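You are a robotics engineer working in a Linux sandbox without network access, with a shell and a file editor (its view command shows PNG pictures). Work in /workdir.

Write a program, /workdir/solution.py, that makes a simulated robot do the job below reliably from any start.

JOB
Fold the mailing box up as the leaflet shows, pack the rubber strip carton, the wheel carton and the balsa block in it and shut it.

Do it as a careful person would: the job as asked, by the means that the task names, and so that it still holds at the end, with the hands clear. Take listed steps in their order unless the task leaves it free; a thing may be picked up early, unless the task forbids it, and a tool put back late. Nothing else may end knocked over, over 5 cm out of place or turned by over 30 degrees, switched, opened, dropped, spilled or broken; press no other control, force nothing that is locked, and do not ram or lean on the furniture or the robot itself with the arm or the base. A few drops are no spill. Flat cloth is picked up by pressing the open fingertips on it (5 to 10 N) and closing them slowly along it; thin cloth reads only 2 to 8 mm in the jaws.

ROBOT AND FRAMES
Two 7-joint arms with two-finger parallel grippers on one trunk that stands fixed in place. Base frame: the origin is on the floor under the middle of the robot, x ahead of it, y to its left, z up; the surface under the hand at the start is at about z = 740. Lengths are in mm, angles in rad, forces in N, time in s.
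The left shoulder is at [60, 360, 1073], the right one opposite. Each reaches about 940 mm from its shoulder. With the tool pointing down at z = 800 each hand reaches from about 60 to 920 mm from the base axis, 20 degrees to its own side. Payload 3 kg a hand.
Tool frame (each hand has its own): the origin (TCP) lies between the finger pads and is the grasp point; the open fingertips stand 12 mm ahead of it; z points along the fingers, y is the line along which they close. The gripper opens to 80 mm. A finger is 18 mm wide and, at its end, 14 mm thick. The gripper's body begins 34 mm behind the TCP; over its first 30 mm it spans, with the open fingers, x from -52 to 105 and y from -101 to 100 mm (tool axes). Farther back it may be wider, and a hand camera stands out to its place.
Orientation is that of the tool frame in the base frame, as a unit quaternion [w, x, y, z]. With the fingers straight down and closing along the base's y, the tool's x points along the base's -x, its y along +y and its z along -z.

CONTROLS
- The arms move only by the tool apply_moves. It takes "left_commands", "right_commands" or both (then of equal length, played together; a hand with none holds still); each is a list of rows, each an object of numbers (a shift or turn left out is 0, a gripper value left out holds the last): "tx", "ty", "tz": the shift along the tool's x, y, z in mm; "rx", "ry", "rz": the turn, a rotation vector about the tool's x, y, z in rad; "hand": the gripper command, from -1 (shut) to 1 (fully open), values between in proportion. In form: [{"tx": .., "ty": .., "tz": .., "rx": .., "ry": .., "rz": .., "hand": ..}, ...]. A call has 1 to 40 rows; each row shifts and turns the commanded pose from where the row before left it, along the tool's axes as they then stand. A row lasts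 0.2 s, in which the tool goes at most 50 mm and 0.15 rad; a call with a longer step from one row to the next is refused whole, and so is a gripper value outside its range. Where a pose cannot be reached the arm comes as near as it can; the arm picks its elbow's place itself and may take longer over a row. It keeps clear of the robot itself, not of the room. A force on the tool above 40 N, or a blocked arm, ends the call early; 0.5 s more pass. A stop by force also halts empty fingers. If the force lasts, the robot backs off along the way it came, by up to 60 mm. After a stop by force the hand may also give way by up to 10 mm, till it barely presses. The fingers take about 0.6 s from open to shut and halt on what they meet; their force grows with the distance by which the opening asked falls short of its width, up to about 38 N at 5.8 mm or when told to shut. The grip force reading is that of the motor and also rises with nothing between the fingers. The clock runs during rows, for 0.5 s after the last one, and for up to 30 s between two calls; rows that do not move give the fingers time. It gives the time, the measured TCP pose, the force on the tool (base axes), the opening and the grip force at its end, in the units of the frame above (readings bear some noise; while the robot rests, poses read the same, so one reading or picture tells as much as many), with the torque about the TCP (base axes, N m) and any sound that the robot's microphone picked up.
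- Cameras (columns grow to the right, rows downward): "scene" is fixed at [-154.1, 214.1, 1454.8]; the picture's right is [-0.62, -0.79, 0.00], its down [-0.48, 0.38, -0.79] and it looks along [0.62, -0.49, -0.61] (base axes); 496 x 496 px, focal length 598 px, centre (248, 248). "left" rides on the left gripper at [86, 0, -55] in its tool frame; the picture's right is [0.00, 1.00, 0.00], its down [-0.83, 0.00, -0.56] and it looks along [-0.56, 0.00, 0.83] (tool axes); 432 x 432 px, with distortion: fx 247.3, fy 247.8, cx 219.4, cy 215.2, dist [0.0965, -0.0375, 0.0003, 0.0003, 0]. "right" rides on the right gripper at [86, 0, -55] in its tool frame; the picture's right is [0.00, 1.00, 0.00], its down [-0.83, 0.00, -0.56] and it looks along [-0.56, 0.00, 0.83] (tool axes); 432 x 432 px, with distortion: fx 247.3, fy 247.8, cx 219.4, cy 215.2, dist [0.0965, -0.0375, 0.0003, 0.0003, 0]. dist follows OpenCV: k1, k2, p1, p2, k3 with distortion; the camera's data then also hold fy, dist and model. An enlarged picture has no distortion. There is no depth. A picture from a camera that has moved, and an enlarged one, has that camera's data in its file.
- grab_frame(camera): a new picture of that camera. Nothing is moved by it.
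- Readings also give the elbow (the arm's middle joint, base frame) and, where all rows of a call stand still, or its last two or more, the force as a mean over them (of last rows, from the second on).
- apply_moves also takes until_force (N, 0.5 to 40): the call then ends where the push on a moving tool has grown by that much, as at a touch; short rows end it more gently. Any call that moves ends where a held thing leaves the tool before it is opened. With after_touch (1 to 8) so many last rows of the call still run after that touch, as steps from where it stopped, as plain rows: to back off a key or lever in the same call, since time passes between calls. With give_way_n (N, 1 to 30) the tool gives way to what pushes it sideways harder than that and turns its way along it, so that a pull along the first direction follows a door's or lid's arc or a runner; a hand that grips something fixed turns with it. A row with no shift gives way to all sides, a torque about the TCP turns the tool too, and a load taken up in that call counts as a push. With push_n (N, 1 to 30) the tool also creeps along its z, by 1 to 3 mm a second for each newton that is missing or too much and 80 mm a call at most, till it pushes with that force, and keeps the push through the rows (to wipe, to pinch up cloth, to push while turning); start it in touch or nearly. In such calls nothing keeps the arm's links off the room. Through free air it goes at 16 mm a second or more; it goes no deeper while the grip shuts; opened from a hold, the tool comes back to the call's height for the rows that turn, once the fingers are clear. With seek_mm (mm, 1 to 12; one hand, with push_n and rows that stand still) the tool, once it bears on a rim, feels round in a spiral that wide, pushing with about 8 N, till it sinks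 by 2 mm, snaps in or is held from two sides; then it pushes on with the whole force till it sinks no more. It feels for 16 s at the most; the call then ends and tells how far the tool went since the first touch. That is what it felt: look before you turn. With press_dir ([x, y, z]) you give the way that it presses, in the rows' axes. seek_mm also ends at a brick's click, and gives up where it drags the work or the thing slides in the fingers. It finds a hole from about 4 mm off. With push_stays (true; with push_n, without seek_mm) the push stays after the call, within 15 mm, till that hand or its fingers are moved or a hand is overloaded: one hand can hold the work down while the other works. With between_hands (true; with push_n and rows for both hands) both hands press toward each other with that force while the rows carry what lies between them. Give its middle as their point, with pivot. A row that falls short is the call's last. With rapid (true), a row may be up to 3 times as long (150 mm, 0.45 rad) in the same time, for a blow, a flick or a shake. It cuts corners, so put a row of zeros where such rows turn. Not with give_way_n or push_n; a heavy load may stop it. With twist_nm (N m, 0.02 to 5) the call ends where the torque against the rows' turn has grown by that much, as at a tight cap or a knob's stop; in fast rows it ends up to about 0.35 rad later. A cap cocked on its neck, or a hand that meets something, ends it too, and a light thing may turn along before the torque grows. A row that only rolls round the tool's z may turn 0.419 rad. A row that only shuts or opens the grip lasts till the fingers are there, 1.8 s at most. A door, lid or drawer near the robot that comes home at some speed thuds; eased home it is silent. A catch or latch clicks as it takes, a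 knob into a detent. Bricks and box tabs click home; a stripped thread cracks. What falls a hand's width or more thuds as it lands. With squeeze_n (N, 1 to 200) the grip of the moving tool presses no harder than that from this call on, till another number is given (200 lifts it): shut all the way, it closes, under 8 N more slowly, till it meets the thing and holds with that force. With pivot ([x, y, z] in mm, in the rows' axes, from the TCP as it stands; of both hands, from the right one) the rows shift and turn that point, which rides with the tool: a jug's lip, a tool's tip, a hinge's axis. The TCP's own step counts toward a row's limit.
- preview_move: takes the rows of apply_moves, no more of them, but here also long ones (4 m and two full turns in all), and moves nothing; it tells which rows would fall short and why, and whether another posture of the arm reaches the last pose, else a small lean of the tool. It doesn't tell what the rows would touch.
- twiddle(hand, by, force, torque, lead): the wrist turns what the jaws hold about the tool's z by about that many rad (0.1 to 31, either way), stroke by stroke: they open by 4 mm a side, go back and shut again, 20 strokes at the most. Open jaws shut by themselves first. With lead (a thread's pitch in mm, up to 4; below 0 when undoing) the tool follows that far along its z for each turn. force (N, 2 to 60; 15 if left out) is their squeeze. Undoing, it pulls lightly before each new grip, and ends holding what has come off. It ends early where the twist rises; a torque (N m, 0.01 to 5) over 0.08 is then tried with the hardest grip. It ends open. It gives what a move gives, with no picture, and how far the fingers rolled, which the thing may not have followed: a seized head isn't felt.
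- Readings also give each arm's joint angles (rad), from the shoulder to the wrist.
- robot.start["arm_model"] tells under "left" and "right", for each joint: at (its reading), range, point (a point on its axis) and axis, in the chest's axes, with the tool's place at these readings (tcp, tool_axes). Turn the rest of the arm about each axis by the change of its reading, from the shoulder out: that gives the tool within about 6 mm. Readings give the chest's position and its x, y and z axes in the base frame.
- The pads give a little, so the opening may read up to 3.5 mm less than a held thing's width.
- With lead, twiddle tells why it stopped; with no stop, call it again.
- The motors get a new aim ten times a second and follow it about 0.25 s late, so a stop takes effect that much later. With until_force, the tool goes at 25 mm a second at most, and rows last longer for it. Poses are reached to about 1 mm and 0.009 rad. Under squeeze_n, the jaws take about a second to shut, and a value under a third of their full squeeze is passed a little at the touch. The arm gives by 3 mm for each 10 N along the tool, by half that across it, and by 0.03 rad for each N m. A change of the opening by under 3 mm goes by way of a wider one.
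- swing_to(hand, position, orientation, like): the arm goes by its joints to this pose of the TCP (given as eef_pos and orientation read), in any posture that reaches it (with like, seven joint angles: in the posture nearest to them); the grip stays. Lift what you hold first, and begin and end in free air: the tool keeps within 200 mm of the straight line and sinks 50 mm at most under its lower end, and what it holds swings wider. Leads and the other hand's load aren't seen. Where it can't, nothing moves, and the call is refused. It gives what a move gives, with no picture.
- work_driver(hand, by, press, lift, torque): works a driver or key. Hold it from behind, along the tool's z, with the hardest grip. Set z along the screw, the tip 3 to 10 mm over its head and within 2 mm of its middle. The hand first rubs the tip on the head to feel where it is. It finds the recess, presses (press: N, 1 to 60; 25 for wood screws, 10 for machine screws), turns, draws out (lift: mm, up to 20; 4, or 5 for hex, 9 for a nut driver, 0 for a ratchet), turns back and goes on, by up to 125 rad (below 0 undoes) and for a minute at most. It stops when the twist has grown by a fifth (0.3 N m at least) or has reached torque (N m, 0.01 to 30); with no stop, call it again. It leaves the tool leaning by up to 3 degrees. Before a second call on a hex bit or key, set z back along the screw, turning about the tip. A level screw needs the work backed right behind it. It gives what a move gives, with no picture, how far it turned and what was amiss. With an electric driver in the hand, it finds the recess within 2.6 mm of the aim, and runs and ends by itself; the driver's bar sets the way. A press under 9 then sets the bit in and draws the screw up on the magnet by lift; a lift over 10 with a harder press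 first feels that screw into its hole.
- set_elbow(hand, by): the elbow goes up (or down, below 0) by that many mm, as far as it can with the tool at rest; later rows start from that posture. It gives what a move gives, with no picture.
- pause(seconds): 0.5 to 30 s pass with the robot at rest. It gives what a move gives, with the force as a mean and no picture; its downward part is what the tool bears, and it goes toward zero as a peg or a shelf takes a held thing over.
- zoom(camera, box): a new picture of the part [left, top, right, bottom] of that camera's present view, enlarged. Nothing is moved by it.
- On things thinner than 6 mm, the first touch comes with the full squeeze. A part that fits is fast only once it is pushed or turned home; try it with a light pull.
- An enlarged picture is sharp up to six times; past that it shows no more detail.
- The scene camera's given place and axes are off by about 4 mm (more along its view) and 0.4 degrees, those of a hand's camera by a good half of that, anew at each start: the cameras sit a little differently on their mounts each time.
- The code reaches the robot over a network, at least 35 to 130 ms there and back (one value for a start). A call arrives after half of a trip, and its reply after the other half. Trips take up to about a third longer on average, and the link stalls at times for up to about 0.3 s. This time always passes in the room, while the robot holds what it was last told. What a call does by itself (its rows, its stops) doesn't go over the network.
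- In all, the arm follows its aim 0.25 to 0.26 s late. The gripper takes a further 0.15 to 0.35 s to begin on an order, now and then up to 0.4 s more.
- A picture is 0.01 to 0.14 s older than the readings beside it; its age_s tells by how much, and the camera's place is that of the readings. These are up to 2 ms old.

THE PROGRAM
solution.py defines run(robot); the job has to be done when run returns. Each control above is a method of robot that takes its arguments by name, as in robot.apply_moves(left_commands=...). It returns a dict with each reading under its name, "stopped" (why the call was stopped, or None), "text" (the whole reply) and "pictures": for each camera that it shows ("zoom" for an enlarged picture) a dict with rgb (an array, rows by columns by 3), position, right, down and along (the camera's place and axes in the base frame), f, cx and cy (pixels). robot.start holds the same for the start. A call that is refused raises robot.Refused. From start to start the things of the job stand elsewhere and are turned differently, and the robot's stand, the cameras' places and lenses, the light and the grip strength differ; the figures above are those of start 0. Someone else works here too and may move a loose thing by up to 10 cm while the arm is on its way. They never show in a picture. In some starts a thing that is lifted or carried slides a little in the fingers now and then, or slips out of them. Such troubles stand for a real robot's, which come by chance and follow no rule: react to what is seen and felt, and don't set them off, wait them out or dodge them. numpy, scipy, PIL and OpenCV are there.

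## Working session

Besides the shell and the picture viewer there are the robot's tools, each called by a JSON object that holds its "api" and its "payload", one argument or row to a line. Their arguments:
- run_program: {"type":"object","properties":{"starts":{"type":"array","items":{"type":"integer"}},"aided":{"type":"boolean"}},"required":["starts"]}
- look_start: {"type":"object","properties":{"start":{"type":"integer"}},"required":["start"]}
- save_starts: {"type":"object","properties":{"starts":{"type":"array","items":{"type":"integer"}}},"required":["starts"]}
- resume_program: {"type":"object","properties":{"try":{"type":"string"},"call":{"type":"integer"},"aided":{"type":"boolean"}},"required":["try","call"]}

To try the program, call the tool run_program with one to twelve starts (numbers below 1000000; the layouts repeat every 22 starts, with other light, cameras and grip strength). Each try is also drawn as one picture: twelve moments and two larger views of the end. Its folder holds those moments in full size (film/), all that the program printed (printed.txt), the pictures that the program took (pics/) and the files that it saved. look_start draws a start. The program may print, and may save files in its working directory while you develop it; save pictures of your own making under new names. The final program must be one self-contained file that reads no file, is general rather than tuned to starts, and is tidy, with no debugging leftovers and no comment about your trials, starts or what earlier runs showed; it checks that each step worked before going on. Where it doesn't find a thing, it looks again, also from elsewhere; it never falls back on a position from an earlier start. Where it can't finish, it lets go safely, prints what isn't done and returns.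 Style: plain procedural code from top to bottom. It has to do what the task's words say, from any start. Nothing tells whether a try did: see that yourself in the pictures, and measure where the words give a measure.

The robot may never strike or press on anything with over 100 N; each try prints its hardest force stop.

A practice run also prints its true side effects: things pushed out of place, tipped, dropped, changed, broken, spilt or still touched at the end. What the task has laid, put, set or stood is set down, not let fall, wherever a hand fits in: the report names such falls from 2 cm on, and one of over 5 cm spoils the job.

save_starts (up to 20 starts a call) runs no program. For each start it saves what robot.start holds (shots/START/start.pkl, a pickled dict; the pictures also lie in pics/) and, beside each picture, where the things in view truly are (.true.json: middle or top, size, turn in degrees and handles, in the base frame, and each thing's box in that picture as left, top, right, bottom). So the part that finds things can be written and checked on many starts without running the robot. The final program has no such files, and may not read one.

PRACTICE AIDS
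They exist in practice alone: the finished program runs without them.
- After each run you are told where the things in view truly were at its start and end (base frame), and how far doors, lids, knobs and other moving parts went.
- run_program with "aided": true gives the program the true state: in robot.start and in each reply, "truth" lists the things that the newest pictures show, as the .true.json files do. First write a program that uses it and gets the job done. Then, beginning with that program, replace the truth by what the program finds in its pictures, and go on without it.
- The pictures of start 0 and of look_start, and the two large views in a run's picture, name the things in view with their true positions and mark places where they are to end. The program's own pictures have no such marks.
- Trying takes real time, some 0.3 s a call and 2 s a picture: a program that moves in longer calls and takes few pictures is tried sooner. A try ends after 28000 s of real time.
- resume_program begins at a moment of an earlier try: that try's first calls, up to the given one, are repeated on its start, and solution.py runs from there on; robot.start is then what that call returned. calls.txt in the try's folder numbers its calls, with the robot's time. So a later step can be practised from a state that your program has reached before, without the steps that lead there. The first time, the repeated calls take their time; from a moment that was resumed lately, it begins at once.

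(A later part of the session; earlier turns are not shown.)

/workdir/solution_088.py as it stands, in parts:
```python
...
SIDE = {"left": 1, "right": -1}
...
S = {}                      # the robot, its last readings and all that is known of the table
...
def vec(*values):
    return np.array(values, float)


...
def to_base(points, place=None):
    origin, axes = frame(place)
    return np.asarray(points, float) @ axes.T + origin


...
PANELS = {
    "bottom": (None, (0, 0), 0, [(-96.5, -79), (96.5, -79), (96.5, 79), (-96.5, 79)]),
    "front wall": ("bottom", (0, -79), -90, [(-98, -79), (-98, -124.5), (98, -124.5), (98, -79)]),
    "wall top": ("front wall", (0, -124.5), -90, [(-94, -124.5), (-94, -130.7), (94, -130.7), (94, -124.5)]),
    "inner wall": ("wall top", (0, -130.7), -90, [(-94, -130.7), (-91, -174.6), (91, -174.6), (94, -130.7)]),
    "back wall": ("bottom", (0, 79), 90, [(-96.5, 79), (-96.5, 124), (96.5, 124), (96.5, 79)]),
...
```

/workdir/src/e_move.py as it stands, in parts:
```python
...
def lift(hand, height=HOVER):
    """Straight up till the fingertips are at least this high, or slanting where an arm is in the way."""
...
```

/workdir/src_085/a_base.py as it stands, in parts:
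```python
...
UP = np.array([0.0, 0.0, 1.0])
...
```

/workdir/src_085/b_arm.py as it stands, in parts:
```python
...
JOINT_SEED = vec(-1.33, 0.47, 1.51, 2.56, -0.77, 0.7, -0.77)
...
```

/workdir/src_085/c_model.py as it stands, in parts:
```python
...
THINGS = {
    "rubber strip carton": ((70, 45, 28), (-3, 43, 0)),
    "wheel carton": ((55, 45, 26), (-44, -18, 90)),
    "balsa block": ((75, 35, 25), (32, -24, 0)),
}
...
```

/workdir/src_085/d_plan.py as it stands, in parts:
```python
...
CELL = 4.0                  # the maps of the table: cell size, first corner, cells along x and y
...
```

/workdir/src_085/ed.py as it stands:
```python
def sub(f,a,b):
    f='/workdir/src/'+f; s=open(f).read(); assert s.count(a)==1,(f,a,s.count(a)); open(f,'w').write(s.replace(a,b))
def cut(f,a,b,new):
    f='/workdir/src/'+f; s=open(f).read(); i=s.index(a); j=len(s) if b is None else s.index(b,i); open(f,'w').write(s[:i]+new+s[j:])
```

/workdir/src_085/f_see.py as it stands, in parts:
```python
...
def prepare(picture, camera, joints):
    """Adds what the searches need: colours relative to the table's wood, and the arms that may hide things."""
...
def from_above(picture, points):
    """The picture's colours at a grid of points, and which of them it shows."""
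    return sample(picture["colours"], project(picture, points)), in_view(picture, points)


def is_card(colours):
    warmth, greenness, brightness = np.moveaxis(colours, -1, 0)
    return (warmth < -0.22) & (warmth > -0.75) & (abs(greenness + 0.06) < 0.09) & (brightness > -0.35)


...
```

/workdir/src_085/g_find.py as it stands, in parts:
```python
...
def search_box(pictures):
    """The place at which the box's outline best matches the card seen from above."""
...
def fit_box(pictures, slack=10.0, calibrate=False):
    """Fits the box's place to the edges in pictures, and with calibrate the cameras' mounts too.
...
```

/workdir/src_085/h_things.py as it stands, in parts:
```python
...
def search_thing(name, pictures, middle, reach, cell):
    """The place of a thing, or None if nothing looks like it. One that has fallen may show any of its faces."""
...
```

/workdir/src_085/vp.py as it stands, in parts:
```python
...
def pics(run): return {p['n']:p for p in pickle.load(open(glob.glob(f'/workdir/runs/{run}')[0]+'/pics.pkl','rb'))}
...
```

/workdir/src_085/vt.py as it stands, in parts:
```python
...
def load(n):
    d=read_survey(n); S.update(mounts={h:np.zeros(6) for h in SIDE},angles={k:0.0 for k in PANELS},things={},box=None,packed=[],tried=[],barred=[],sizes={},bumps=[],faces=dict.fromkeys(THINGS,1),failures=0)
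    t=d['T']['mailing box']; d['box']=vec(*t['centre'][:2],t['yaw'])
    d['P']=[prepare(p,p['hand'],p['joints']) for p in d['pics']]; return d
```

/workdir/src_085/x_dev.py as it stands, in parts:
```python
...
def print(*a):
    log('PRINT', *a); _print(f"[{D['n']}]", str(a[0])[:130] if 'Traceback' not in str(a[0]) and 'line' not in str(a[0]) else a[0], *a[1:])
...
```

View /workdir/sheet_268.png

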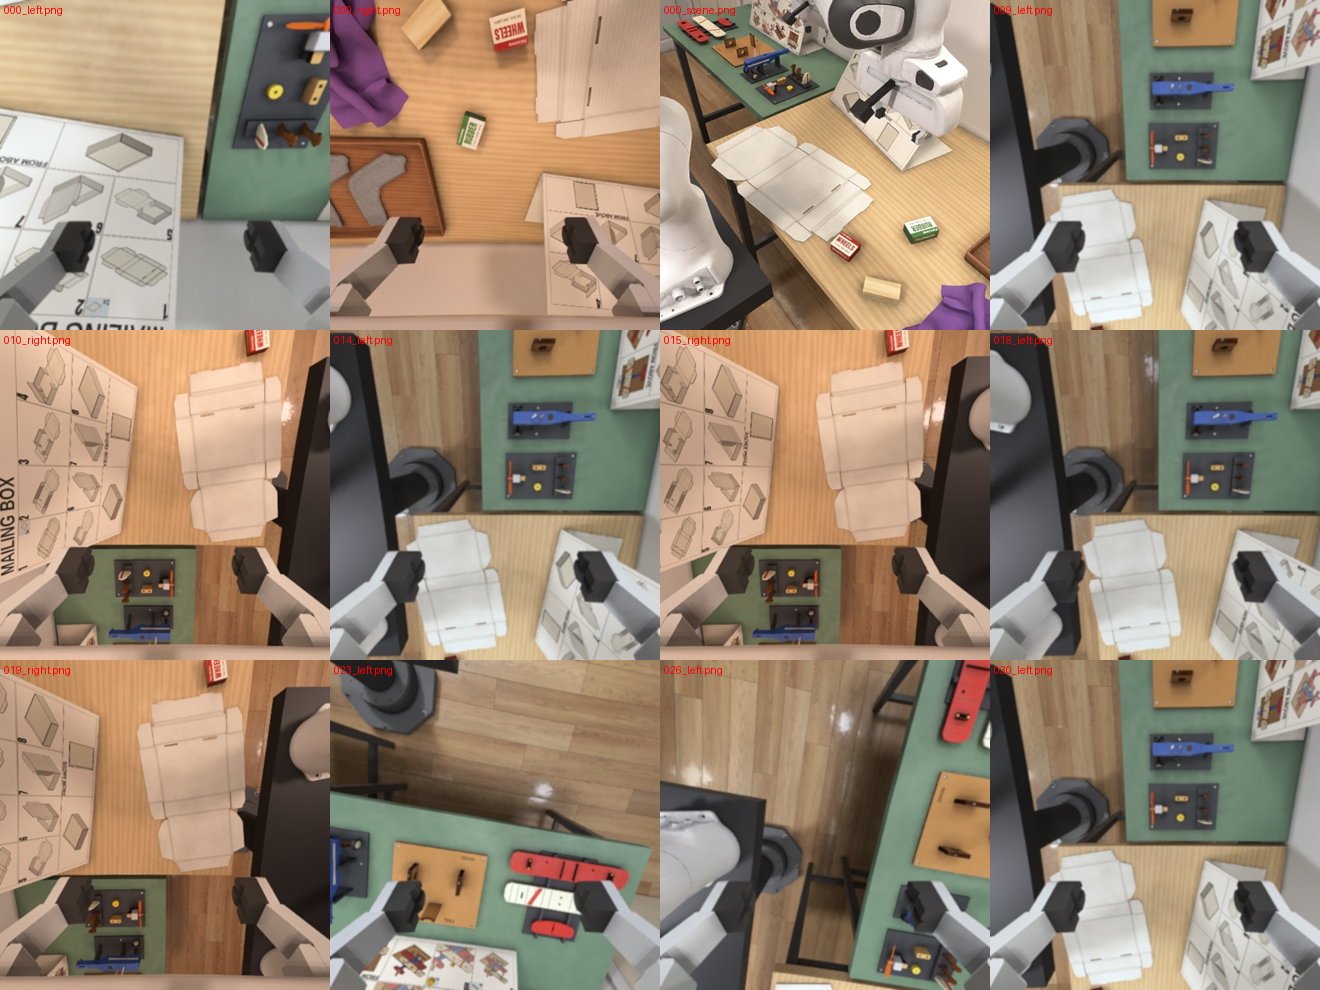

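```bash
cd /workdir; cat src/f_see.py; grep -n "is_card" src/[a-n]_*.py; ls runs/*/survey.pkl | wc -l; ls shots | wc -l; nproc
cat > t268.py <<'EOF'
import pickle
exec(open('solution_088.py').read())
np.set_printoptions(precision=2, suppress=True, linewidth=200)
S.update(mounts={h: np.zeros(6) for h in SIDE}, angles=dict.fromkeys(PANELS, 0.0), box=None, things={})
P = pickle.load(open('runs/090_start268/pics.pkl', 'rb'))
for p in P[:2]:
    q = prepare(dict(p), p['hand'], p['joints'])
    pts = to_base([(x, y, 3) for x in (-60, 0, 60) for y in (-50, 0, 50, 200)], (387, -299, 9))
    c, shown = from_above(q, pts[None])
    print(p['hand'], 'card colour', np.median(c[0], 0), 'is_card', is_card(c).mean(), 'shown', shown.mean())
    c, shown = from_above(q, vec((560, -200, 740), (570, -300, 740), (560, -400, 740))[None]); print('   table', c[0])
EOF
python3 t268.py
```

```text
# ---------------------------------------------------------------- pictures

def prepare(picture, camera, joints):
    """Adds what the searches need: colours relative to the table's wood, and the arms that may hide things."""
    rgb = cv2.GaussianBlur(picture["rgb"].astype(np.float32), (0, 0), 0.6)
    red, green, blue = np.moveaxis(np.log(rgb + 8), 2, 0)
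    if (rgb[..., 1] > 250).mean() > 0.4:        # over-exposed: only blue still tells wood from card
        green = np.where((rgb[..., 1] > 248) & (rgb[..., 2] < 246), blue + 0.3, green)
    red = np.where(rgb[..., 0] > 248, np.maximum(red, green + 0.62 * (green - blue)), red)
    colours = np.dstack([red - blue, green - (red + blue) / 2, green])      # warmth, greenness, brightness
    woody = colours[(colours[..., 0] > 0.25) & (colours[..., 0] < 0.8) & (abs(colours[..., 1] - 0.05) < 0.1)]
    wood = vec(0.5, 0.06, 5.1)
    if len(woody) > 2000:
        paleness = woody[:, 1] + 0.1 * woody[:, 2]      # the floor is darker and redder than the table
        wood = np.median(woody[paleness > np.percentile(paleness, 55)], 0)
    arms = [np.c_[balls_of(arm, joints[arm]), BALLS[:, 4] + 6][BALL_LINK < (6 if arm == camera else 8)] for arm in SIDE]
    return dict(picture, camera=camera, rgb=rgb, colours=(colours - wood).astype(np.float32), arms=np.vstack(arms),
                axes=np.column_stack([picture["right"], picture["down"], picture["along"]]),
                fy=picture.get("fy", picture["f"]), dist=picture.get("dist", np.zeros(5)))


def take_picture(camera):
    picture = call("grab_frame", camera=camera)["pictures"][camera]
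    return prepare(picture, camera, {arm: joints_of(arm) for arm in SIDE})


def project(picture, points, mount=None):
    """Pixels of points in the base frame, allowing for how the camera sits on its mount."""
    mount = S["mounts"].get(picture["camera"], np.zeros(6)) if mount is None else mount
    askew = Rotation.from_rotvec(mount[3:], degrees=True).as_matrix()
    rays = ((points - picture["position"]) @ picture["axes"] - mount[:3]) @ askew
    x, y = np.clip(np.moveaxis(rays[..., :2] / np.maximum(rays[..., 2:], 1), -1, 0), -1.2, 1.2)
    k1, k2, p1, p2, k3 = picture["dist"]
    r2 = x * x + y * y
    grown = 1 + r2 * (k1 + r2 * (k2 + r2 * k3))
    return np.stack([picture["cx"] + picture["f"] * (x * grown + 2 * p1 * x * y + p2 * (r2 + 2 * x * x)),
                     picture["cy"] + picture["fy"] * (y * grown + p1 * (r2 + 2 * y * y) + 2 * p2 * x * y)], -1)


def in_view(picture, points):
    """Which points the picture shows past the arms and, if it is a hand's, above that hand's fingers."""
    pixels = project(picture, points)
    last_row, last_column = vec(*picture["rgb"].shape[:2]) - 4
    if picture["camera"] in SIDE:
        last_row = picture["cy"] + 0.23 * picture["fy"]
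    shown = (pixels.min(-1) > 3) & (pixels[..., 0] < last_column) & (pixels[..., 1] < last_row)
    rays = points - picture["position"]
    length = np.linalg.norm(rays, axis=-1)
    for ball in picture["arms"]:
        centre = ball[:3] - picture["position"]
        along = rays @ centre / length
        shown &= (centre @ centre - along ** 2 > ball[3] ** 2) | (along < 0) | (along > length + ball[3])
    return shown


def sample(image, pixels):
    pixels = pixels.astype(np.float32)
    return cv2.remap(image, pixels[..., 0], pixels[..., 1], cv2.INTER_LINEAR, borderMode=cv2.BORDER_REPLICATE)


def grid_points(corner, shape, cell, height):
    x, y = np.meshgrid(corner[0] + cell * np.arange(shape[0]), corner[1] + cell * np.arange(shape[1]), indexing="ij")
    return np.dstack([x, y, np.full(shape, TABLE + height)])


def from_above(picture, points):
    """The picture's colours at a grid of points, and which of them it shows."""
    return sample(picture["colours"], project(picture, points)), in_view(picture, points)


def is_card(colours):
    warmth, greenness, brightness = np.moveaxis(colours, -1, 0)
    return (warmth < -0.22) & (warmth > -0.75) & (abs(greenness + 0.06) < 0.09) & (brightness > -0.35)


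def is_wood(colours):
    return (abs(colours[..., 0]) < 0.17) & (abs(colours[..., 1]) < 0.04) & (abs(colours[..., 2] + 0.15) < 0.45)


def is_floor(colours):
    return colours @ [-0.1, 1, 0.04] < -0.02


def to_cells(points):
    """Map cells of points, as OpenCV draws them."""
    return np.round((points[..., 1::-1] - MAP_CORNER[::-1]) / CELL).astype(np.int32)


def draw_box(place):
    """The map cells under the box as it is folded now."""
    drawn = np.zeros(MAP_SHAPE, np.uint8)
    for name, (rotation, shift) in panel_frames(S["angles"]).items():
        corners = np.c_[PANELS[name][3], np.zeros(len(PANELS[name][3]))] @ rotation.T + shift
        cv2.fillPoly(drawn, [to_cells(to_base(corners, place))], 1)
    return drawn


def grown(mask, by):
    """A mask grown by a length, or shrunk by a negative one."""
    disc = cv2.getStructuringElement(cv2.MORPH_ELLIPSE, [2 * int(abs(by) / CELL) + 1] * 2)
    return (cv2.dilate if by > 0 else cv2.erode)(mask.astype(np.uint8), disc)


def correlate(image, pattern):
    return cv2.filter2D(image, -1, pattern.astype(np.float32), borderType=cv2.BORDER_CONSTANT)
src/f_see.py:73:def is_card(colours):
src/g_find.py:11:        votes += shown * (2.0 * is_card(colours) - 1)
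src/h_things.py:32:    own, card, wood = shares_of(pictures, points, [lambda colours: own_colour(name, colours, cell), is_card, is_wood])
src/h_things.py:86:    wood, card, floor, seen = shares_of(pictures, points, [is_wood, is_card, is_floor, lambda colours: 1])
119
62
2
left card colour [-0.36 -0.04  0.26] is_card 0.9166666666666666 shown 0.0
   table [[-0.01 -0.01 -0.03]
 [ 0.01 -0.    0.07]
 [-0.    0.01  0.15]]
right card colour [-0.02 -0.02  0.03] is_card 0.0 shown 1.0
   table [[ 0.33  0.03 -0.25]
 [ 0.31  0.02 -0.11]
 [ 0.28  0.02 -0.02]]
```

```bash
cd /workdir; cat > tcast.py <<'EOF'
import pickle, glob, re
exec(open('solution_088.py').read())
np.set_printoptions(precision=2, suppress=True, linewidth=200)
seen = {}
for d in sorted(glob.glob('runs/0[6-9]*_start*')):
    seen[d.split('start')[1]] = seen.get(d.split('start')[1], []) + [d]
rows = []
for st, ds in seen.items():
    ds = [d for d in ds if len(glob.glob(d + '/pics/*.png')) > 25 and len(glob.glob(d + '/pics/00[5-9]*.png')) + len(glob.glob(d + '/pics/01*.png')) > 2]
    if not ds: continue
    for hand in SIDE:
        fs = sorted(glob.glob(f'{ds[-1]}/pics/*_{hand}.png'))[1:]
        for f in fs[:4] + fs[8::12]:
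            rgb = cv2.GaussianBlur(cv2.imread(f)[..., ::-1].astype(np.float32), (0, 0), 0.6)
            if rgb.shape[0] != 432: continue
            red, green, blue = np.moveaxis(np.log(rgb + 8), 2, 0)
            if (rgb[..., 1] > 250).mean() > 0.4:
                green = np.where((rgb[..., 1] > 248) & (rgb[..., 2] < 246), blue + 0.3, green)
            red = np.where(rgb[..., 0] > 248, np.maximum(red, green + 0.62 * (green - blue)), red)
            c = np.dstack([red - blue, green - (red + blue) / 2, green])
            woody = c[(c[..., 0] > 0.25) & (c[..., 0] < 0.8) & (abs(c[..., 1] - 0.05) < 0.1)]
            if len(woody) < 2000: continue
            pale = woody[:, 1] + 0.1 * woody[:, 2]
            wood = np.median(woody[pale > np.percentile(pale, 55)], 0)
            grey = np.median(c[-8:, 100:330].reshape(-1, 3), 0)
            rows.append((int(st), hand == 'right', *wood, *grey, f))
pickle.dump(rows, open('cast.pkl', 'wb'))
A = np.array([r[:-1] for r in rows], float)
print(len(A), len(set(A[:, 0])))
q = [0, 1, 5, 25, 50, 75, 95, 99, 100]
for n, v in (('wood warmth', A[:, 2]), ('grey warmth', A[:, 5]), ('diff', A[:, 2] - A[:, 5]), ('wood green', A[:, 3]), ('grey green', A[:, 6]), ('diff green', A[:, 3] - A[:, 6]), ('grey bright', A[:, 7])):
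    print(n, np.percentile(v, q))
per = []
for st in set(A[:, 0]):
    for h in (0, 1):
        B = A[(A[:, 0] == st) & (A[:, 1] == h)]
        if len(B): per.append((st, h, np.median(B[:, 5]), np.ptp(B[:, 5]), np.median(B[:, 2]), (B[:, 2] - B[:, 5]).min(), (B[:, 2] - B[:, 5]).max(), np.median(B[:, 6]), np.median(B[:, 3])))
per = np.array(sorted(per, key=lambda r: r[2])); print('start hand grey ptp wood dmin dmax greyG woodG'); print(per[:8]); print(per[-12:])
EOF
time python3 tcast.py
```

```text
1128 89
wood warmth [0.3  0.32 0.34 0.41 0.45 0.49 0.55 0.58 0.68]
grey warmth [-0.12 -0.06  0.    0.09  0.16  0.3   0.54  0.61  0.79]
diff [-0.25 -0.11 -0.07  0.17  0.3   0.35  0.42  0.45  0.58]
wood green [-0.04  0.02  0.02  0.04  0.05  0.05  0.07  0.08  0.09]
grey green [-0.45 -0.05 -0.03 -0.01  0.    0.02  0.05  0.16  0.2 ]
diff green [-0.14 -0.12 -0.    0.03  0.05  0.05  0.07  0.08  0.5 ]
grey bright [3.31 3.72 4.13 4.71 4.92 5.09 5.28 5.37 5.57]
start hand grey ptp wood dmin dmax greyG woodG
[[ 23.     1.    -0.03   0.17   0.31   0.25   0.42  -0.01   0.03]
 [130.     0.     0.     0.1    0.36   0.28   0.38  -0.02   0.04]
 [ 55.     0.     0.01   0.22   0.33   0.17   0.38  -0.01   0.04]
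 [ 56.     1.     0.01   0.11   0.32   0.24   0.37  -0.02   0.03]
 [ 42.     1.     0.01   0.1    0.35   0.25   0.36   0.     0.05]
 [109.     0.     0.03   0.17   0.37   0.24   0.41  -0.02   0.03]
 [ 79.     1.     0.03   0.41   0.33  -0.02   0.41   0.     0.05]
 [ 24.     0.     0.03   0.5    0.35  -0.06   0.43  -0.02   0.04]]
[[268.     0.     0.34   0.32   0.38   0.02   0.38   0.06   0.06]
 [ 71.     0.     0.35   0.54   0.54  -0.11   0.43   0.01   0.06]
 [116.     0.     0.37   0.44   0.55  -0.03   0.42  -0.02   0.03]
 [ 41.     0.     0.38   0.42   0.35  -0.09   0.34  -0.     0.03]
 [ 48.     1.     0.39   0.5    0.52  -0.13   0.35   0.     0.04]
 [ 78.     0.     0.41   0.5    0.52  -0.05   0.44   0.01   0.05]
 [100.     0.     0.42   0.45   0.54  -0.06   0.38   0.01   0.05]
 [110.     0.     0.43   0.45   0.42  -0.03   0.42   0.01   0.03]
 [ 69.     0.     0.43   0.68   0.42  -0.24   0.43  -0.     0.05]
 [129.     0.     0.46   0.48   0.41  -0.1    0.38   0.     0.04]
 [ 32.     1.     0.47   0.48   0.44  -0.08   0.39   0.01   0.03]
 [ 48.     0.     0.49   0.36   0.57  -0.02   0.35   0.04   0.06]]
real	0m16.522s
user	0m13.698s
sys	0m0.695s
```

```bash
cd /workdir; cat > tcast2.py <<'EOF'
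import pickle, glob
import numpy as np, cv2
np.set_printoptions(precision=2, suppress=True, linewidth=200)
rows = pickle.load(open('cast.pkl', 'rb'))
def cols(f, cast=0):
    raw = cv2.imread(f)[..., ::-1].astype(np.float32)
    if cast: raw = np.clip(raw * np.exp([cast * .4, -cast * .1, -cast * .6]).astype(np.float32), 0, 255)
    rgb = cv2.GaussianBlur(raw, (0, 0), 0.6)
    red, green, blue = np.moveaxis(np.log(rgb + 8), 2, 0)
    if (rgb[..., 1] > 250).mean() > 0.4:
        green = np.where((rgb[..., 1] > 248) & (rgb[..., 2] < 246), blue + 0.3, green)
    red = np.where(rgb[..., 0] > 248, np.maximum(red, green + 0.62 * (green - blue)), red)
    return np.dstack([red - blue, green - (red + blue) / 2, green])
def est(c):
    woody = c[(c[..., 0] > 0.25) & (c[..., 0] < 0.8) & (abs(c[..., 1] - 0.05) < 0.1)]
    wood = np.array([0.5, 0.06, 5.1])
    if len(woody) > 2000:
        pale = woody[:, 1] + 0.1 * woody[:, 2]
        wood = np.median(woody[pale > np.percentile(pale, 55)], 0)
    w, g, b = np.moveaxis(c - wood, 2, 0)
    m = (w > 0.2) & (w < 0.5) & (g > 0.005) & (g < 0.1) & (b > -0.4)
    return wood, int(m.sum()), np.median(c[m], 0) if m.any() else wood
out = [(r[0], r[1], *est(cols(r[-1])), r[-1]) for r in rows]
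n = np.array([o[3] for o in out]); print(np.percentile(n, [50, 75, 90, 95, 98, 99, 100]))
for o in sorted(out, key=lambda o: -o[3])[:34]:
    same = np.median([p[2][0] for p in out if p[:2] == o[:2]])
    print(o[0], int(o[1]), o[2], o[3], o[4], f'usual {same:.2f}', o[5][5:])
print('268 right'); 
for f in sorted(glob.glob('runs/090_start268/pics/*right.png'))[:5]: print(est(cols(f)))
EOF
time python3 tcast2.py
```

```text
[    0.       0.      55.3    183.5   3245.58  6647.33 32399.  ]
268 1 [0.35 0.01 5.24] 32399 [0.66 0.03 5.13] usual 0.36 090_start268/pics/031_right.png
268 1 [0.34 0.01 5.24] 32347 [0.66 0.03 5.13] usual 0.36 090_start268/pics/010_right.png
268 1 [0.36 0.02 5.18] 31455 [0.66 0.03 5.08] usual 0.36 090_start268/pics/015_right.png
268 1 [0.36 0.02 5.19] 29436 [0.66 0.03 5.1 ] usual 0.36 090_start268/pics/060_right.png
268 1 [0.37 0.02 5.12] 29416 [0.67 0.03 5.02] usual 0.36 090_start268/pics/019_right.png
136 0 [ 0.34 -0.04  5.22] 29263 [ 0.68 -0.    5.04] usual 0.36 090_start136/pics/017_left.png
136 0 [ 0.34 -0.04  5.21] 23601 [0.7  0.   5.07] usual 0.36 090_start136/pics/156_left.png
136 0 [ 0.33 -0.04  5.3 ] 20285 [0.71 0.01 5.08] usual 0.36 090_start136/pics/034_left.png
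136 0 [ 0.36 -0.    5.13] 11785 [0.71 0.01 5.08] usual 0.36 090_start136/pics/008_left.png
116 0 [0.55 0.03 5.2 ] 7818 [0.83 0.04 5.13] usual 0.55 084_start116/pics/008_left.png
268 0 [0.42 0.04 5.02] 7709 [0.7  0.07 5.05] usual 0.38 090_start268/pics/023_left.png
138 0 [0.55 0.06 5.03] 7274 [0.84 0.08 5.02] usual 0.54 086_start138/pics/008_left.png
50 0 [0.5  0.04 5.06] 4953 [0.78 0.05 4.98] usual 0.50 079_start50/pics/008_left.png
48 0 [0.57 0.06 5.13] 4768 [0.86 0.08 4.94] usual 0.57 079_start48/pics/008_left.png
268 0 [0.38 0.06 5.16] 4736 [0.7  0.07 4.96] usual 0.38 090_start268/pics/009_left.png
268 0 [0.39 0.06 5.12] 4581 [0.71 0.07 4.9 ] usual 0.38 090_start268/pics/018_left.png
202 0 [0.37 0.03 5.07] 4577 [0.64 0.04 5.02] usual 0.36 090_start202/pics/008_left.png
268 0 [0.38 0.06 5.13] 4527 [0.71 0.07 4.92] usual 0.38 090_start268/pics/014_left.png
114 0 [0.49 0.03 5.07] 4509 [0.76 0.05 5.01] usual 0.48 084_start114/pics/008_left.png
246 0 [0.35 0.03 5.18] 4450 [0.63 0.04 5.04] usual 0.33 090_start246/pics/008_left.png
70 0 [0.49 0.03 5.15] 4148 [0.79 0.05 4.89] usual 0.49 080_start70/pics/008_left.png
26 0 [0.42 0.06 5.15] 3994 [0.7  0.07 5.12] usual 0.40 074_start26/pics/009_left.png
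224 0 [0.56 0.07 5.03] 3690 [0.87 0.08 4.91] usual 0.56 090_start224/pics/009_left.png
290 0 [0.46 0.03 5.11] 2867 [0.75 0.04 4.9 ] usual 0.46 090_start290/pics/008_left.png
120 0 [0.41 0.04 5.11] 2717 [0.69 0.06 5.  ] usual 0.41 084_start120/pics/008_left.png
106 0 [0.36 0.06 5.26] 2575 [0.65 0.07 5.01] usual 0.37 084_start106/pics/008_left.png
42 0 [0.44 0.04 5.19] 2480 [0.72 0.05 5.05] usual 0.44 079_start42/pics/008_left.png
40 0 [0.45 0.05 5.19] 2398 [0.75 0.06 5.05] usual 0.45 079_start40/pics/008_left.png
44 0 [0.42 0.03 5.08] 2291 [0.71 0.05 4.88] usual 0.41 079_start44/pics/008_left.png
110 0 [0.43 0.03 5.09] 2264 [0.7  0.05 4.95] usual 0.42 081_start110/pics/008_left.png
130 0 [0.36 0.03 5.24] 2152 [0.65 0.05 5.  ] usual 0.36 085_start130/pics/008_left.png
32 0 [0.42 0.05 5.21] 2114 [0.71 0.06 5.07] usual 0.42 079_start32/pics/008_left.png
100 0 [0.55 0.05 5.23] 1874 [0.84 0.06 5.05] usual 0.54 081_start100/pics/008_left.png
128 0 [0.53 0.05 5.  ] 1847 [0.85 0.06 4.75] usual 0.53 085_start128/pics/008_left.png
268 right
(array([0.65, 0.04, 5.11], dtype=float32), 0, array([0.65, 0.04, 5.11], dtype=float32))
(array([0.34, 0.01, 5.24], dtype=float32), 32347, array([0.66, 0.03, 5.13], dtype=float32))
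(array([0.36, 0.02, 5.18], dtype=float32), 31455, array([0.66, 0.03, 5.08], dtype=float32))
(array([0.37, 0.02, 5.12], dtype=float32), 29416, array([0.67, 0.03, 5.02], dtype=float32))
(array([0.35, 0.01, 5.24], dtype=float32), 32399, array([0.66, 0.03, 5.13], dtype=float32))
real	0m15.781s
user	0m13.272s
sys	0m2.588s
```

```bash
cd /workdir/src; cat > /tmp/fix2.py <<'EOF'
exec(open('ed.py').read())
cut('f_see.py', '    woody = colours[(colours[..., 0] > 0.25)', '    arms = [np.c_[balls_of', '    wood = wood_colour(colours, camera)\n')
sub('f_see.py', 'def prepare(picture, camera, joints):', '''def wood_colour(colours, camera):
    """The colour of the table's wood. Where a camera's warm cast makes the card pass for wood, that cast is noted."""
    cast = S["casts"].get(camera, 0)
    woody = colours[(abs(colours[..., 0] - cast - 0.525) < 0.275) & (abs(colours[..., 1] - 0.05) < 0.1)]
    if len(woody) < 2000:
        return vec(0.5 + cast, 0.06, 5.1)
    paleness = woody[:, 1] + 0.1 * woody[:, 2]          # the floor is darker and redder than the table
    wood = np.median(woody[paleness >= np.percentile(paleness, 55)], 0)
    warmth, greenness, brightness = np.moveaxis(colours - wood, 2, 0)
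    warmer = colours[(abs(warmth - 0.35) < 0.15) & (greenness > 0.005) & (greenness < 0.1) & (brightness > -0.4)]
    if wood[0] < 0.48 and len(warmer) > 10000:
        wood = np.median(warmer, 0)
        S["casts"][camera] = wood[0] - 0.48
    return wood


def prepare(picture, camera, joints):''')
sub('i_look.py', '''    for hand in SIDE:
        lift(hand, 340)
''', '''    S["casts"] = {}
    for hand in SIDE:
        lift(hand, 340)
''')
sub('n_run.py', '''        box=None, ''', '''        casts={},                                       # how much warmer than usual a camera shows things
        box=None, ''')
EOF
python3 /tmp/fix2.py; ./mk a_base.py b_arm.py c_model.py d_plan.py e_move.py f_see.py g_find.py h_things.py i_look.py j_carry.py k_fold.py l_pack.py m_lid.py n_run.py; cd ..; awk 'length>120' solution.py; cp solution.py solution_091.py
cat > t268.py <<'EOF'
import pickle
exec(open('solution_091.py').read())
np.set_printoptions(precision=2, suppress=True, linewidth=200)
for run in ('090_start268', '090_start136'):
    P = pickle.load(open(f'runs/{run}/pics.pkl', 'rb'))
    S.update(mounts={h: np.zeros(6) for h in SIDE}, angles=dict.fromkeys(PANELS, 0.0), box=None, things={}, casts={}, faces=dict.fromkeys(THINGS, 1), sizes={}, packed=[], failures=0)
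    Q = [prepare(dict(p), p['hand'], p['joints']) for p in P[:2]]
    print(run, 'box', search_box(Q), 'casts', S['casts'])
    if '136' in run:
        Q += [prepare(dict(p), p['hand'], p['joints']) for p in P[2:7]]
        S['box'] = search_box(Q[2:6]); print(fit_box(Q[2:6], calibrate=True), S['box'], S['casts'])
        for name in THINGS: print(name, search_thing(name, Q, vec(640, -120), 600, CELL))
EOF
cat > tall.py <<'EOF'
import glob, sys
exec(open('solution_091.py').read())
J = {h: JOINT_SEED for h in SIDE}
n = 0
for d in sorted(glob.glob('runs/085_*') + glob.glob('runs/086_*') + glob.glob('runs/090_*') + glob.glob('runs/081_*'))[int(sys.argv[1])::2]:
    S['casts'] = {}
    for f in sorted(glob.glob(d + '/pics/*.png'))[3:]:
        cam = f[:-4].split('_')[-1]; before = dict(S['casts']); n += 1
        prepare(dict(rgb=cv2.imread(f)[..., ::-1], right=UP, down=UP, along=UP, f=1), cam, J)
        if S['casts'] != before: print(f, {k: round(float(v), 2) for k, v in S['casts'].items()})
print(n, 'pictures')
EOF
python3 t268.py; (OMP_NUM_THREADS=1 timeout 150 python3 tall.py 0 & OMP_NUM_THREADS=1 timeout 150 python3 tall.py 1; wait)
```

```text
090_start268 box [ 388. -296.    8.] casts {'right': np.float32(0.17519143)}
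090_start136 box [ 380. -300.    8.] casts {'left': np.float32(0.22789624)}
0.985172981878089 [ 386.71 -298.55    8.73] {'left': np.float32(0.22789624)}
rubber strip carton [ 516. -604.  160.]
wheel carton [ 344. -524.  280.]
balsa block [ 332. -656.  128.]
runs/086_start136/pics/008_left.png {'left': 0.23}
1225 pictures
runs/090_start136/pics/008_left.png {'left': 0.23}
runs/090_start268/pics/010_right.png {'right': 0.18}
1211 pictures
```

```bash
cd /workdir; cmp solution.py solution_091.py && python3 -m py_compile solution.py && echo ok; cp -r src src_091; ls runs | grep -c "start\(15[3-9]\|16[0-3]\)$"
```

```text
ok
0
```

{"api": "run_program", "payload": {
  "starts": [268,153,154,155,156,157,158,159,160,161,162,163]
}}

```text
start 268: the program ran to its end; ended at 1016 s after 555 calls; force stops 1, the hardest at 40 N; side effects: none; picture: runs/091_start268/film.png
truly, at the start (base frame, mm): mailing box middle [387.0, -299.0, 741.0], turned 9.0 degrees; rubber strip carton middle [518.0, -603.0, 754.0], turned 160.0 degrees; mailing box inside top [386.0, -297.0, 743.0], turned 9.0 degrees; wheel carton middle [345.0, -527.0, 753.0], turned -77.0 degrees; balsa block middle [335.0, -656.0, 752.0], turned 127.0 degrees; tail fin middle [692.0, 114.0, 770.0], turned -90.0 degrees; box leaflet middle [767.0, -236.0, 873.0], turned -99.0 degrees; thumb nut middle [625.0, 122.0, 751.0], turned 90.0 degrees; wing strut middle [687.0, 150.0, 775.0], turned -90.0 degrees; propeller unit middle [561.0, 150.0, 771.0], turned -90.0 degrees; mailing box right lid wing middle [464.0, -83.0, 741.0], turned to 0.0 degrees (shut 90.0, open 0.0); mailing box right back ear middle [489.0, -181.0, 741.0], turned to 0.0 degrees (shut 90.0, open 0.0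); wing strut middle [687.0, 186.0, 775.0], turned -90.0 degrees; wing pylon middle [625.0, 178.0, 756.0], turned -90.0 degrees; mailing box inner wall middle [410.0, -450.0, 741.0], turned to 0.0 degrees (shut 90.0, open 0.0); mailing box wall top middle [406.0, -425.0, 741.0], turned to -0.0 degrees (shut 90.0, open 0.0)
truly, at the end (base frame, mm): mailing box inside top [408.0, -294.0, 743.0], turned 2.0 degrees; mailing box wall top middle [411.0, -372.0, 787.0], turned to 81.3 degrees (shut 90.0, open 0.0); mailing box front wall middle [411.0, -375.0, 764.0], turned to 89.4 degrees (shut 90.0, open 0.0); mailing box inner wall middle [411.0, -368.0, 765.0], turned to 97.7 degrees (shut 90.0, open 0.0); polishing cloth middle [393.0, -811.0, 754.0], its own corners [[282.0, -738.0, 755.0], [308.0, -825.0, 741.0], [508.0, -832.0, 741.0], [452.0, -723.0, 741.0]], 38% lying open; mailing box lid flap middle [411.0, -363.0, 762.0], turned to 84.5 degrees (shut 90.0, open 0.0)
truly, parts that move: mailing box right lid wing turns from 90 (shut) to 0 (open) degrees: 0 at the start, 0 to 166.6 on the way, 98.3 at the end; mailing box right back ear turns from 90 (shut) to 0 (open) degrees: 0 at the start, -14.2 to 160.3 on the way, 89.6 at the end; mailing box inner wall turns from 90 (shut) to 0 (open) degrees: 0 at the start, -1.6 to 108.7 on the way, 97.7 at the end; mailing box wall top turns from 90 (shut) to 0 (open) degrees: -0 at the start, -0 to 97.8 on the way, 81.3 at the end; mailing box front wall turns from 90 (shut) to 0 (open) degrees: -0 at the start, -0.1 to 90.6 on the way, 89.4 at the end; mailing box right front ear turns from 90 (shut) to 0 (open) degrees: -0 at the start, -14.3 to 150.7 on the way, 89.6 at the end; mailing box left front ear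 turns from 90 (shut) to 0 (open) degrees: -0 at the start, -10.6 to 149 on the way, 89.6 at the end; mailing box right side turns from 90 (shut) to 0 (open) degrees: 0 at the start, 0 to 141.3 on the way, 89.6 at the end
fold up the left side: the left hand did not get through: stopped in row 3 (right hand): the force on the tool passed its limit at 40 N (the readings are from after the stop); the commanded pose is now the measured one
The box is packed and shut.

start 153: the program ran to its end; ended at 949 s after 487 calls; force stops 0; side effects: none; picture: runs/091_start153/film.png
truly, at the start (base frame, mm): mailing box middle [531.0, 131.0, 741.0], turned 30.0 degrees; rubber strip carton middle [876.0, 113.0, 754.0], turned -149.0 degrees; mailing box inside top [530.0, 132.0, 743.0], turned 30.0 degrees; wheel carton middle [803.0, -33.0, 753.0], turned 125.0 degrees; balsa block middle [746.0, -63.0, 752.0], turned 138.0 degrees; box leaflet middle [749.0, 411.0, 873.0], turned -62.0 degrees; mailing box right back ear middle [584.0, 278.0, 741.0], turned to 0.0 degrees (shut 90.0, open 0.0); mailing box right lid wing middle [525.0, 360.0, 741.0], turned to 0.0 degrees (shut 90.0, open 0.0); mailing box left front ear middle [480.0, -19.0, 741.0], turned to -0.0 degrees (shut 90.0, open 0.0); mailing box right side middle [634.0, 190.0, 741.0], turned to 0.0 degrees (shut 90.0, open 0.0); mailing box back wall middle [480.0, 219.0, 741.0], turned to -0.0 degrees (shut 90.0, open 0.0); mailing box lid middle [432.0, 303.0, 741.0], turned to 0.0 degrees (shut 90.0, open 0.0); mailing box inner wall middle [607.0, -2.0, 741.0], turned to 0.0 degrees (shut 90.0, open 0.0); mailing box wall top middle [595.0, 20.0, 741.0], turned to -0.0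 degrees (shut 90.0, open 0.0); mailing box front wall middle [582.0, 43.0, 741.0], turned to -0.0 degrees (shut 90.0, open 0.0); mailing box lid flap middle [386.0, 382.0, 741.0], turned to 0.0 degrees (shut 90.0, open 0.0)
truly, at the end (base frame, mm): mailing box inside top [592.0, -19.0, 743.0], turned 38.0 degrees; wing strut middle [415.0, 627.0, 775.0], turned -45.0 degrees; tail fin middle [444.0, 605.0, 770.0], turned -45.0 degrees; wing strut middle [390.0, 653.0, 775.0], turned -45.0 degrees; thumb nut middle [391.0, 564.0, 751.0], turned 135.0 degrees; propeller unit middle [326.0, 538.0, 771.0], turned -45.0 degrees; wing pylon middle [351.0, 603.0, 756.0], turned -45.0 degrees; fuselage middle [278.0, 703.0, 797.0], turned -45.0 degrees
truly, parts that move: mailing box right back ear turns from 90 (shut) to 0 (open) degrees: 0 at the start, -11.7 to 161.4 on the way, 89.4 at the end; mailing box right lid wing turns from 90 (shut) to 0 (open) degrees: 0 at the start, 0 to 167.2 on the way, 99.2 at the end; mailing box left front ear turns from 90 (shut) to 0 (open) degrees: -0 at the start, -18.6 to 151.6 on the way, 89.6 at the end; mailing box right side turns from 90 (shut) to 0 (open) degrees: 0 at the start, 0 to 140.1 on the way, 89.8 at the end; mailing box back wall turns from 90 (shut) to 0 (open) degrees: -0 at the start, -0.1 to 87.4 on the way, 87.3 at the end; mailing box lid turns from 90 (shut) to 0 (open) degrees: 0 at the start, -0.2 to 94.6 on the way, 94.6 at the end; mailing box inner wall turns from 90 (shut) to 0 (open) degrees: 0 at the start, -1.4 to 109.8 on the way, 97.6 at the end; mailing box wall top turns from 90 (shut) to 0 (open) degrees: -0 at the start, -0 to 98.1 on the way, 81.4 at the end
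pack the rubber strip carton: the fingers met something beside the rubber strip carton
The box is packed and shut.

start 154: the program ran to its end; ended at 914 s after 429 calls; force stops 0; side effects: none; picture: runs/091_start154/film.png
truly, at the start (base frame, mm): mailing box middle [507.0, -232.0, 741.0], turned -5.0 degrees; rubber strip carton middle [337.0, -560.0, 754.0], turned -128.0 degrees; mailing box inside top [507.0, -230.0, 743.0], turned -5.0 degrees; wheel carton middle [457.0, -584.0, 753.0], turned -27.0 degrees; balsa block middle [475.0, -472.0, 752.0], turned -179.0 degrees; mailing box back wall middle [516.0, -131.0, 741.0], turned to -0.0 degrees (shut 90.0, open 0.0); mailing box lid middle [524.0, -35.0, 741.0], turned to 0.0 degrees (shut 90.0, open 0.0); mailing box left front ear middle [379.0, -325.0, 741.0], turned to -0.0 degrees (shut 90.0, open 0.0); mailing box left back ear middle [397.0, -121.0, 741.0], turned to 0.0 degrees (shut 90.0, open 0.0); mailing box left lid wing middle [416.0, -22.0, 741.0], turned to 0.0 degrees (shut 90.0, open 0.0); mailing box inner wall middle [493.0, -385.0, 741.0], turned to 0.0 degrees (shut 90.0, open 0.0); mailing box wall top middle [496.0, -359.0, 741.0], turned to -0.0 degrees (shut 90.0, open 0.0); mailing box lid flap middle [533.0, 57.0, 741.0], turned to 0.0 degrees (shut 90.0, open 0.0); mailing box front wall middle [498.0, -333.0, 741.0], turned to -0.0 degrees (shut 90.0, open 0.0); mailing box left side middle [388.0, -221.0, 741.0], turned to 0.0 degrees (shut 90.0, open 0.0); mailing box right lid wing middle [633.0, -41.0, 741.0], turned to 0.0 degrees (shut 90.0, open 0.0)
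truly, at the end (base frame, mm): mailing box middle [446.0, -228.0, 741.0], turned 38.0 degrees; rubber strip carton middle [418.0, -197.0, 757.0], turned -142.0 degrees; mailing box inside top [445.0, -226.0, 743.0], turned 38.0 degrees; wheel carton middle [423.0, -268.0, 756.0], turned -51.0 degrees; balsa block middle [475.0, -472.0, 752.0], turned -179.0 degrees; mailing box wall top middle [493.0, -287.0, 787.0], turned to 80.6 degrees (shut 90.0, open 0.0); mailing box inner wall middle [491.0, -284.0, 766.0], turned to 98.3 degrees (shut 90.0, open 0.0); mailing box front wall middle [495.0, -290.0, 764.0], turned to 89.4 degrees (shut 90.0, open 0.0); mailing box left side middle [370.0, -287.0, 764.0], turned to 88.6 degrees (shut 90.0, open 0.0); mailing box left back ear middle [344.0, -213.0, 765.0], turned to 93.6 degrees (shut 90.0, open 0.0); mailing box right side middle [522.0, -168.0, 764.0], turned to 89.8 degrees (shut 90.0, open 0.0); mailing box right back ear middle [457.0, -126.0, 764.0], turned to 95.6 degrees (shut 90.0, open 0.0); mailing box back wall middle [383.0, -147.0, 741.0], turned to 0.0 degrees (shut 90.0, open 0.0); mailing box left lid wing middle [236.0, -137.0, 742.0], turned to 0.1 degrees (shut 90.0, open 0.0); mailing box lid middle [324.0, -72.0, 741.0], turned to -0.0 degrees (shut 90.0, open 0.0); box leaflet middle [793.0, -221.0, 873.0], turned -81.0 degrees
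truly, parts that move: mailing box back wall turns from 90 (shut) to 0 (open) degrees: -0 at the start, -0.1 to 0.2 on the way, 0 at the end; mailing box lid turns from 90 (shut) to 0 (open) degrees: 0 at the start, -0.2 to 0.1 on the way, -0 at the end; mailing box left front ear turns from 90 (shut) to 0 (open) degrees: -0 at the start, -8.9 to 150.1 on the way, 89.6 at the end; mailing box left back ear turns from 90 (shut) to 0 (open) degrees: 0 at the start, -8.9 to 158.3 on the way, 93.6 at the end; mailing box left lid wing turns from 90 (shut) to 0 (open) degrees: 0 at the start, 0 to 0.1 on the way, 0.1 at the end; mailing box inner wall turns from 90 (shut) to 0 (open) degrees: 0 at the start, -1.5 to 107.5 on the way, 98.3 at the end; mailing box wall top turns from 90 (shut) to 0 (open) degrees: -0 at the start, -0 to 98 on the way, 80.6 at the end; mailing box lid flap turns from 90 (shut) to 0 (open) degrees: 0 at the start, 0 to 0 on the way, 0 at the end
fold up the right side: no safe way for the arms
pack the balsa block: the balsa block does not stay where it is seen
pack the balsa block: no safe way for the arms
pack the balsa block: the balsa block does not stay where it is seen
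pack the balsa block: no safe way for the arms
pack the balsa block: the balsa block does not stay where it is seen
pack the balsa block: no safe way for the arms
pack the balsa block: no safe way for the arms
pack the balsa block: no safe way for the arms
pack the balsa block: the balsa block does not stay where it is seen
pack the balsa block: no safe way for the arms
withdraw the hands: no safe way for the arms
Not done: pack the balsa block, crease the left wing, crease the right wing, crease the flap, shut the lid

start 155: the program ran to its end; ended at 907 s after 479 calls; force stops 0; side effects: none; picture: runs/091_start155/film.png
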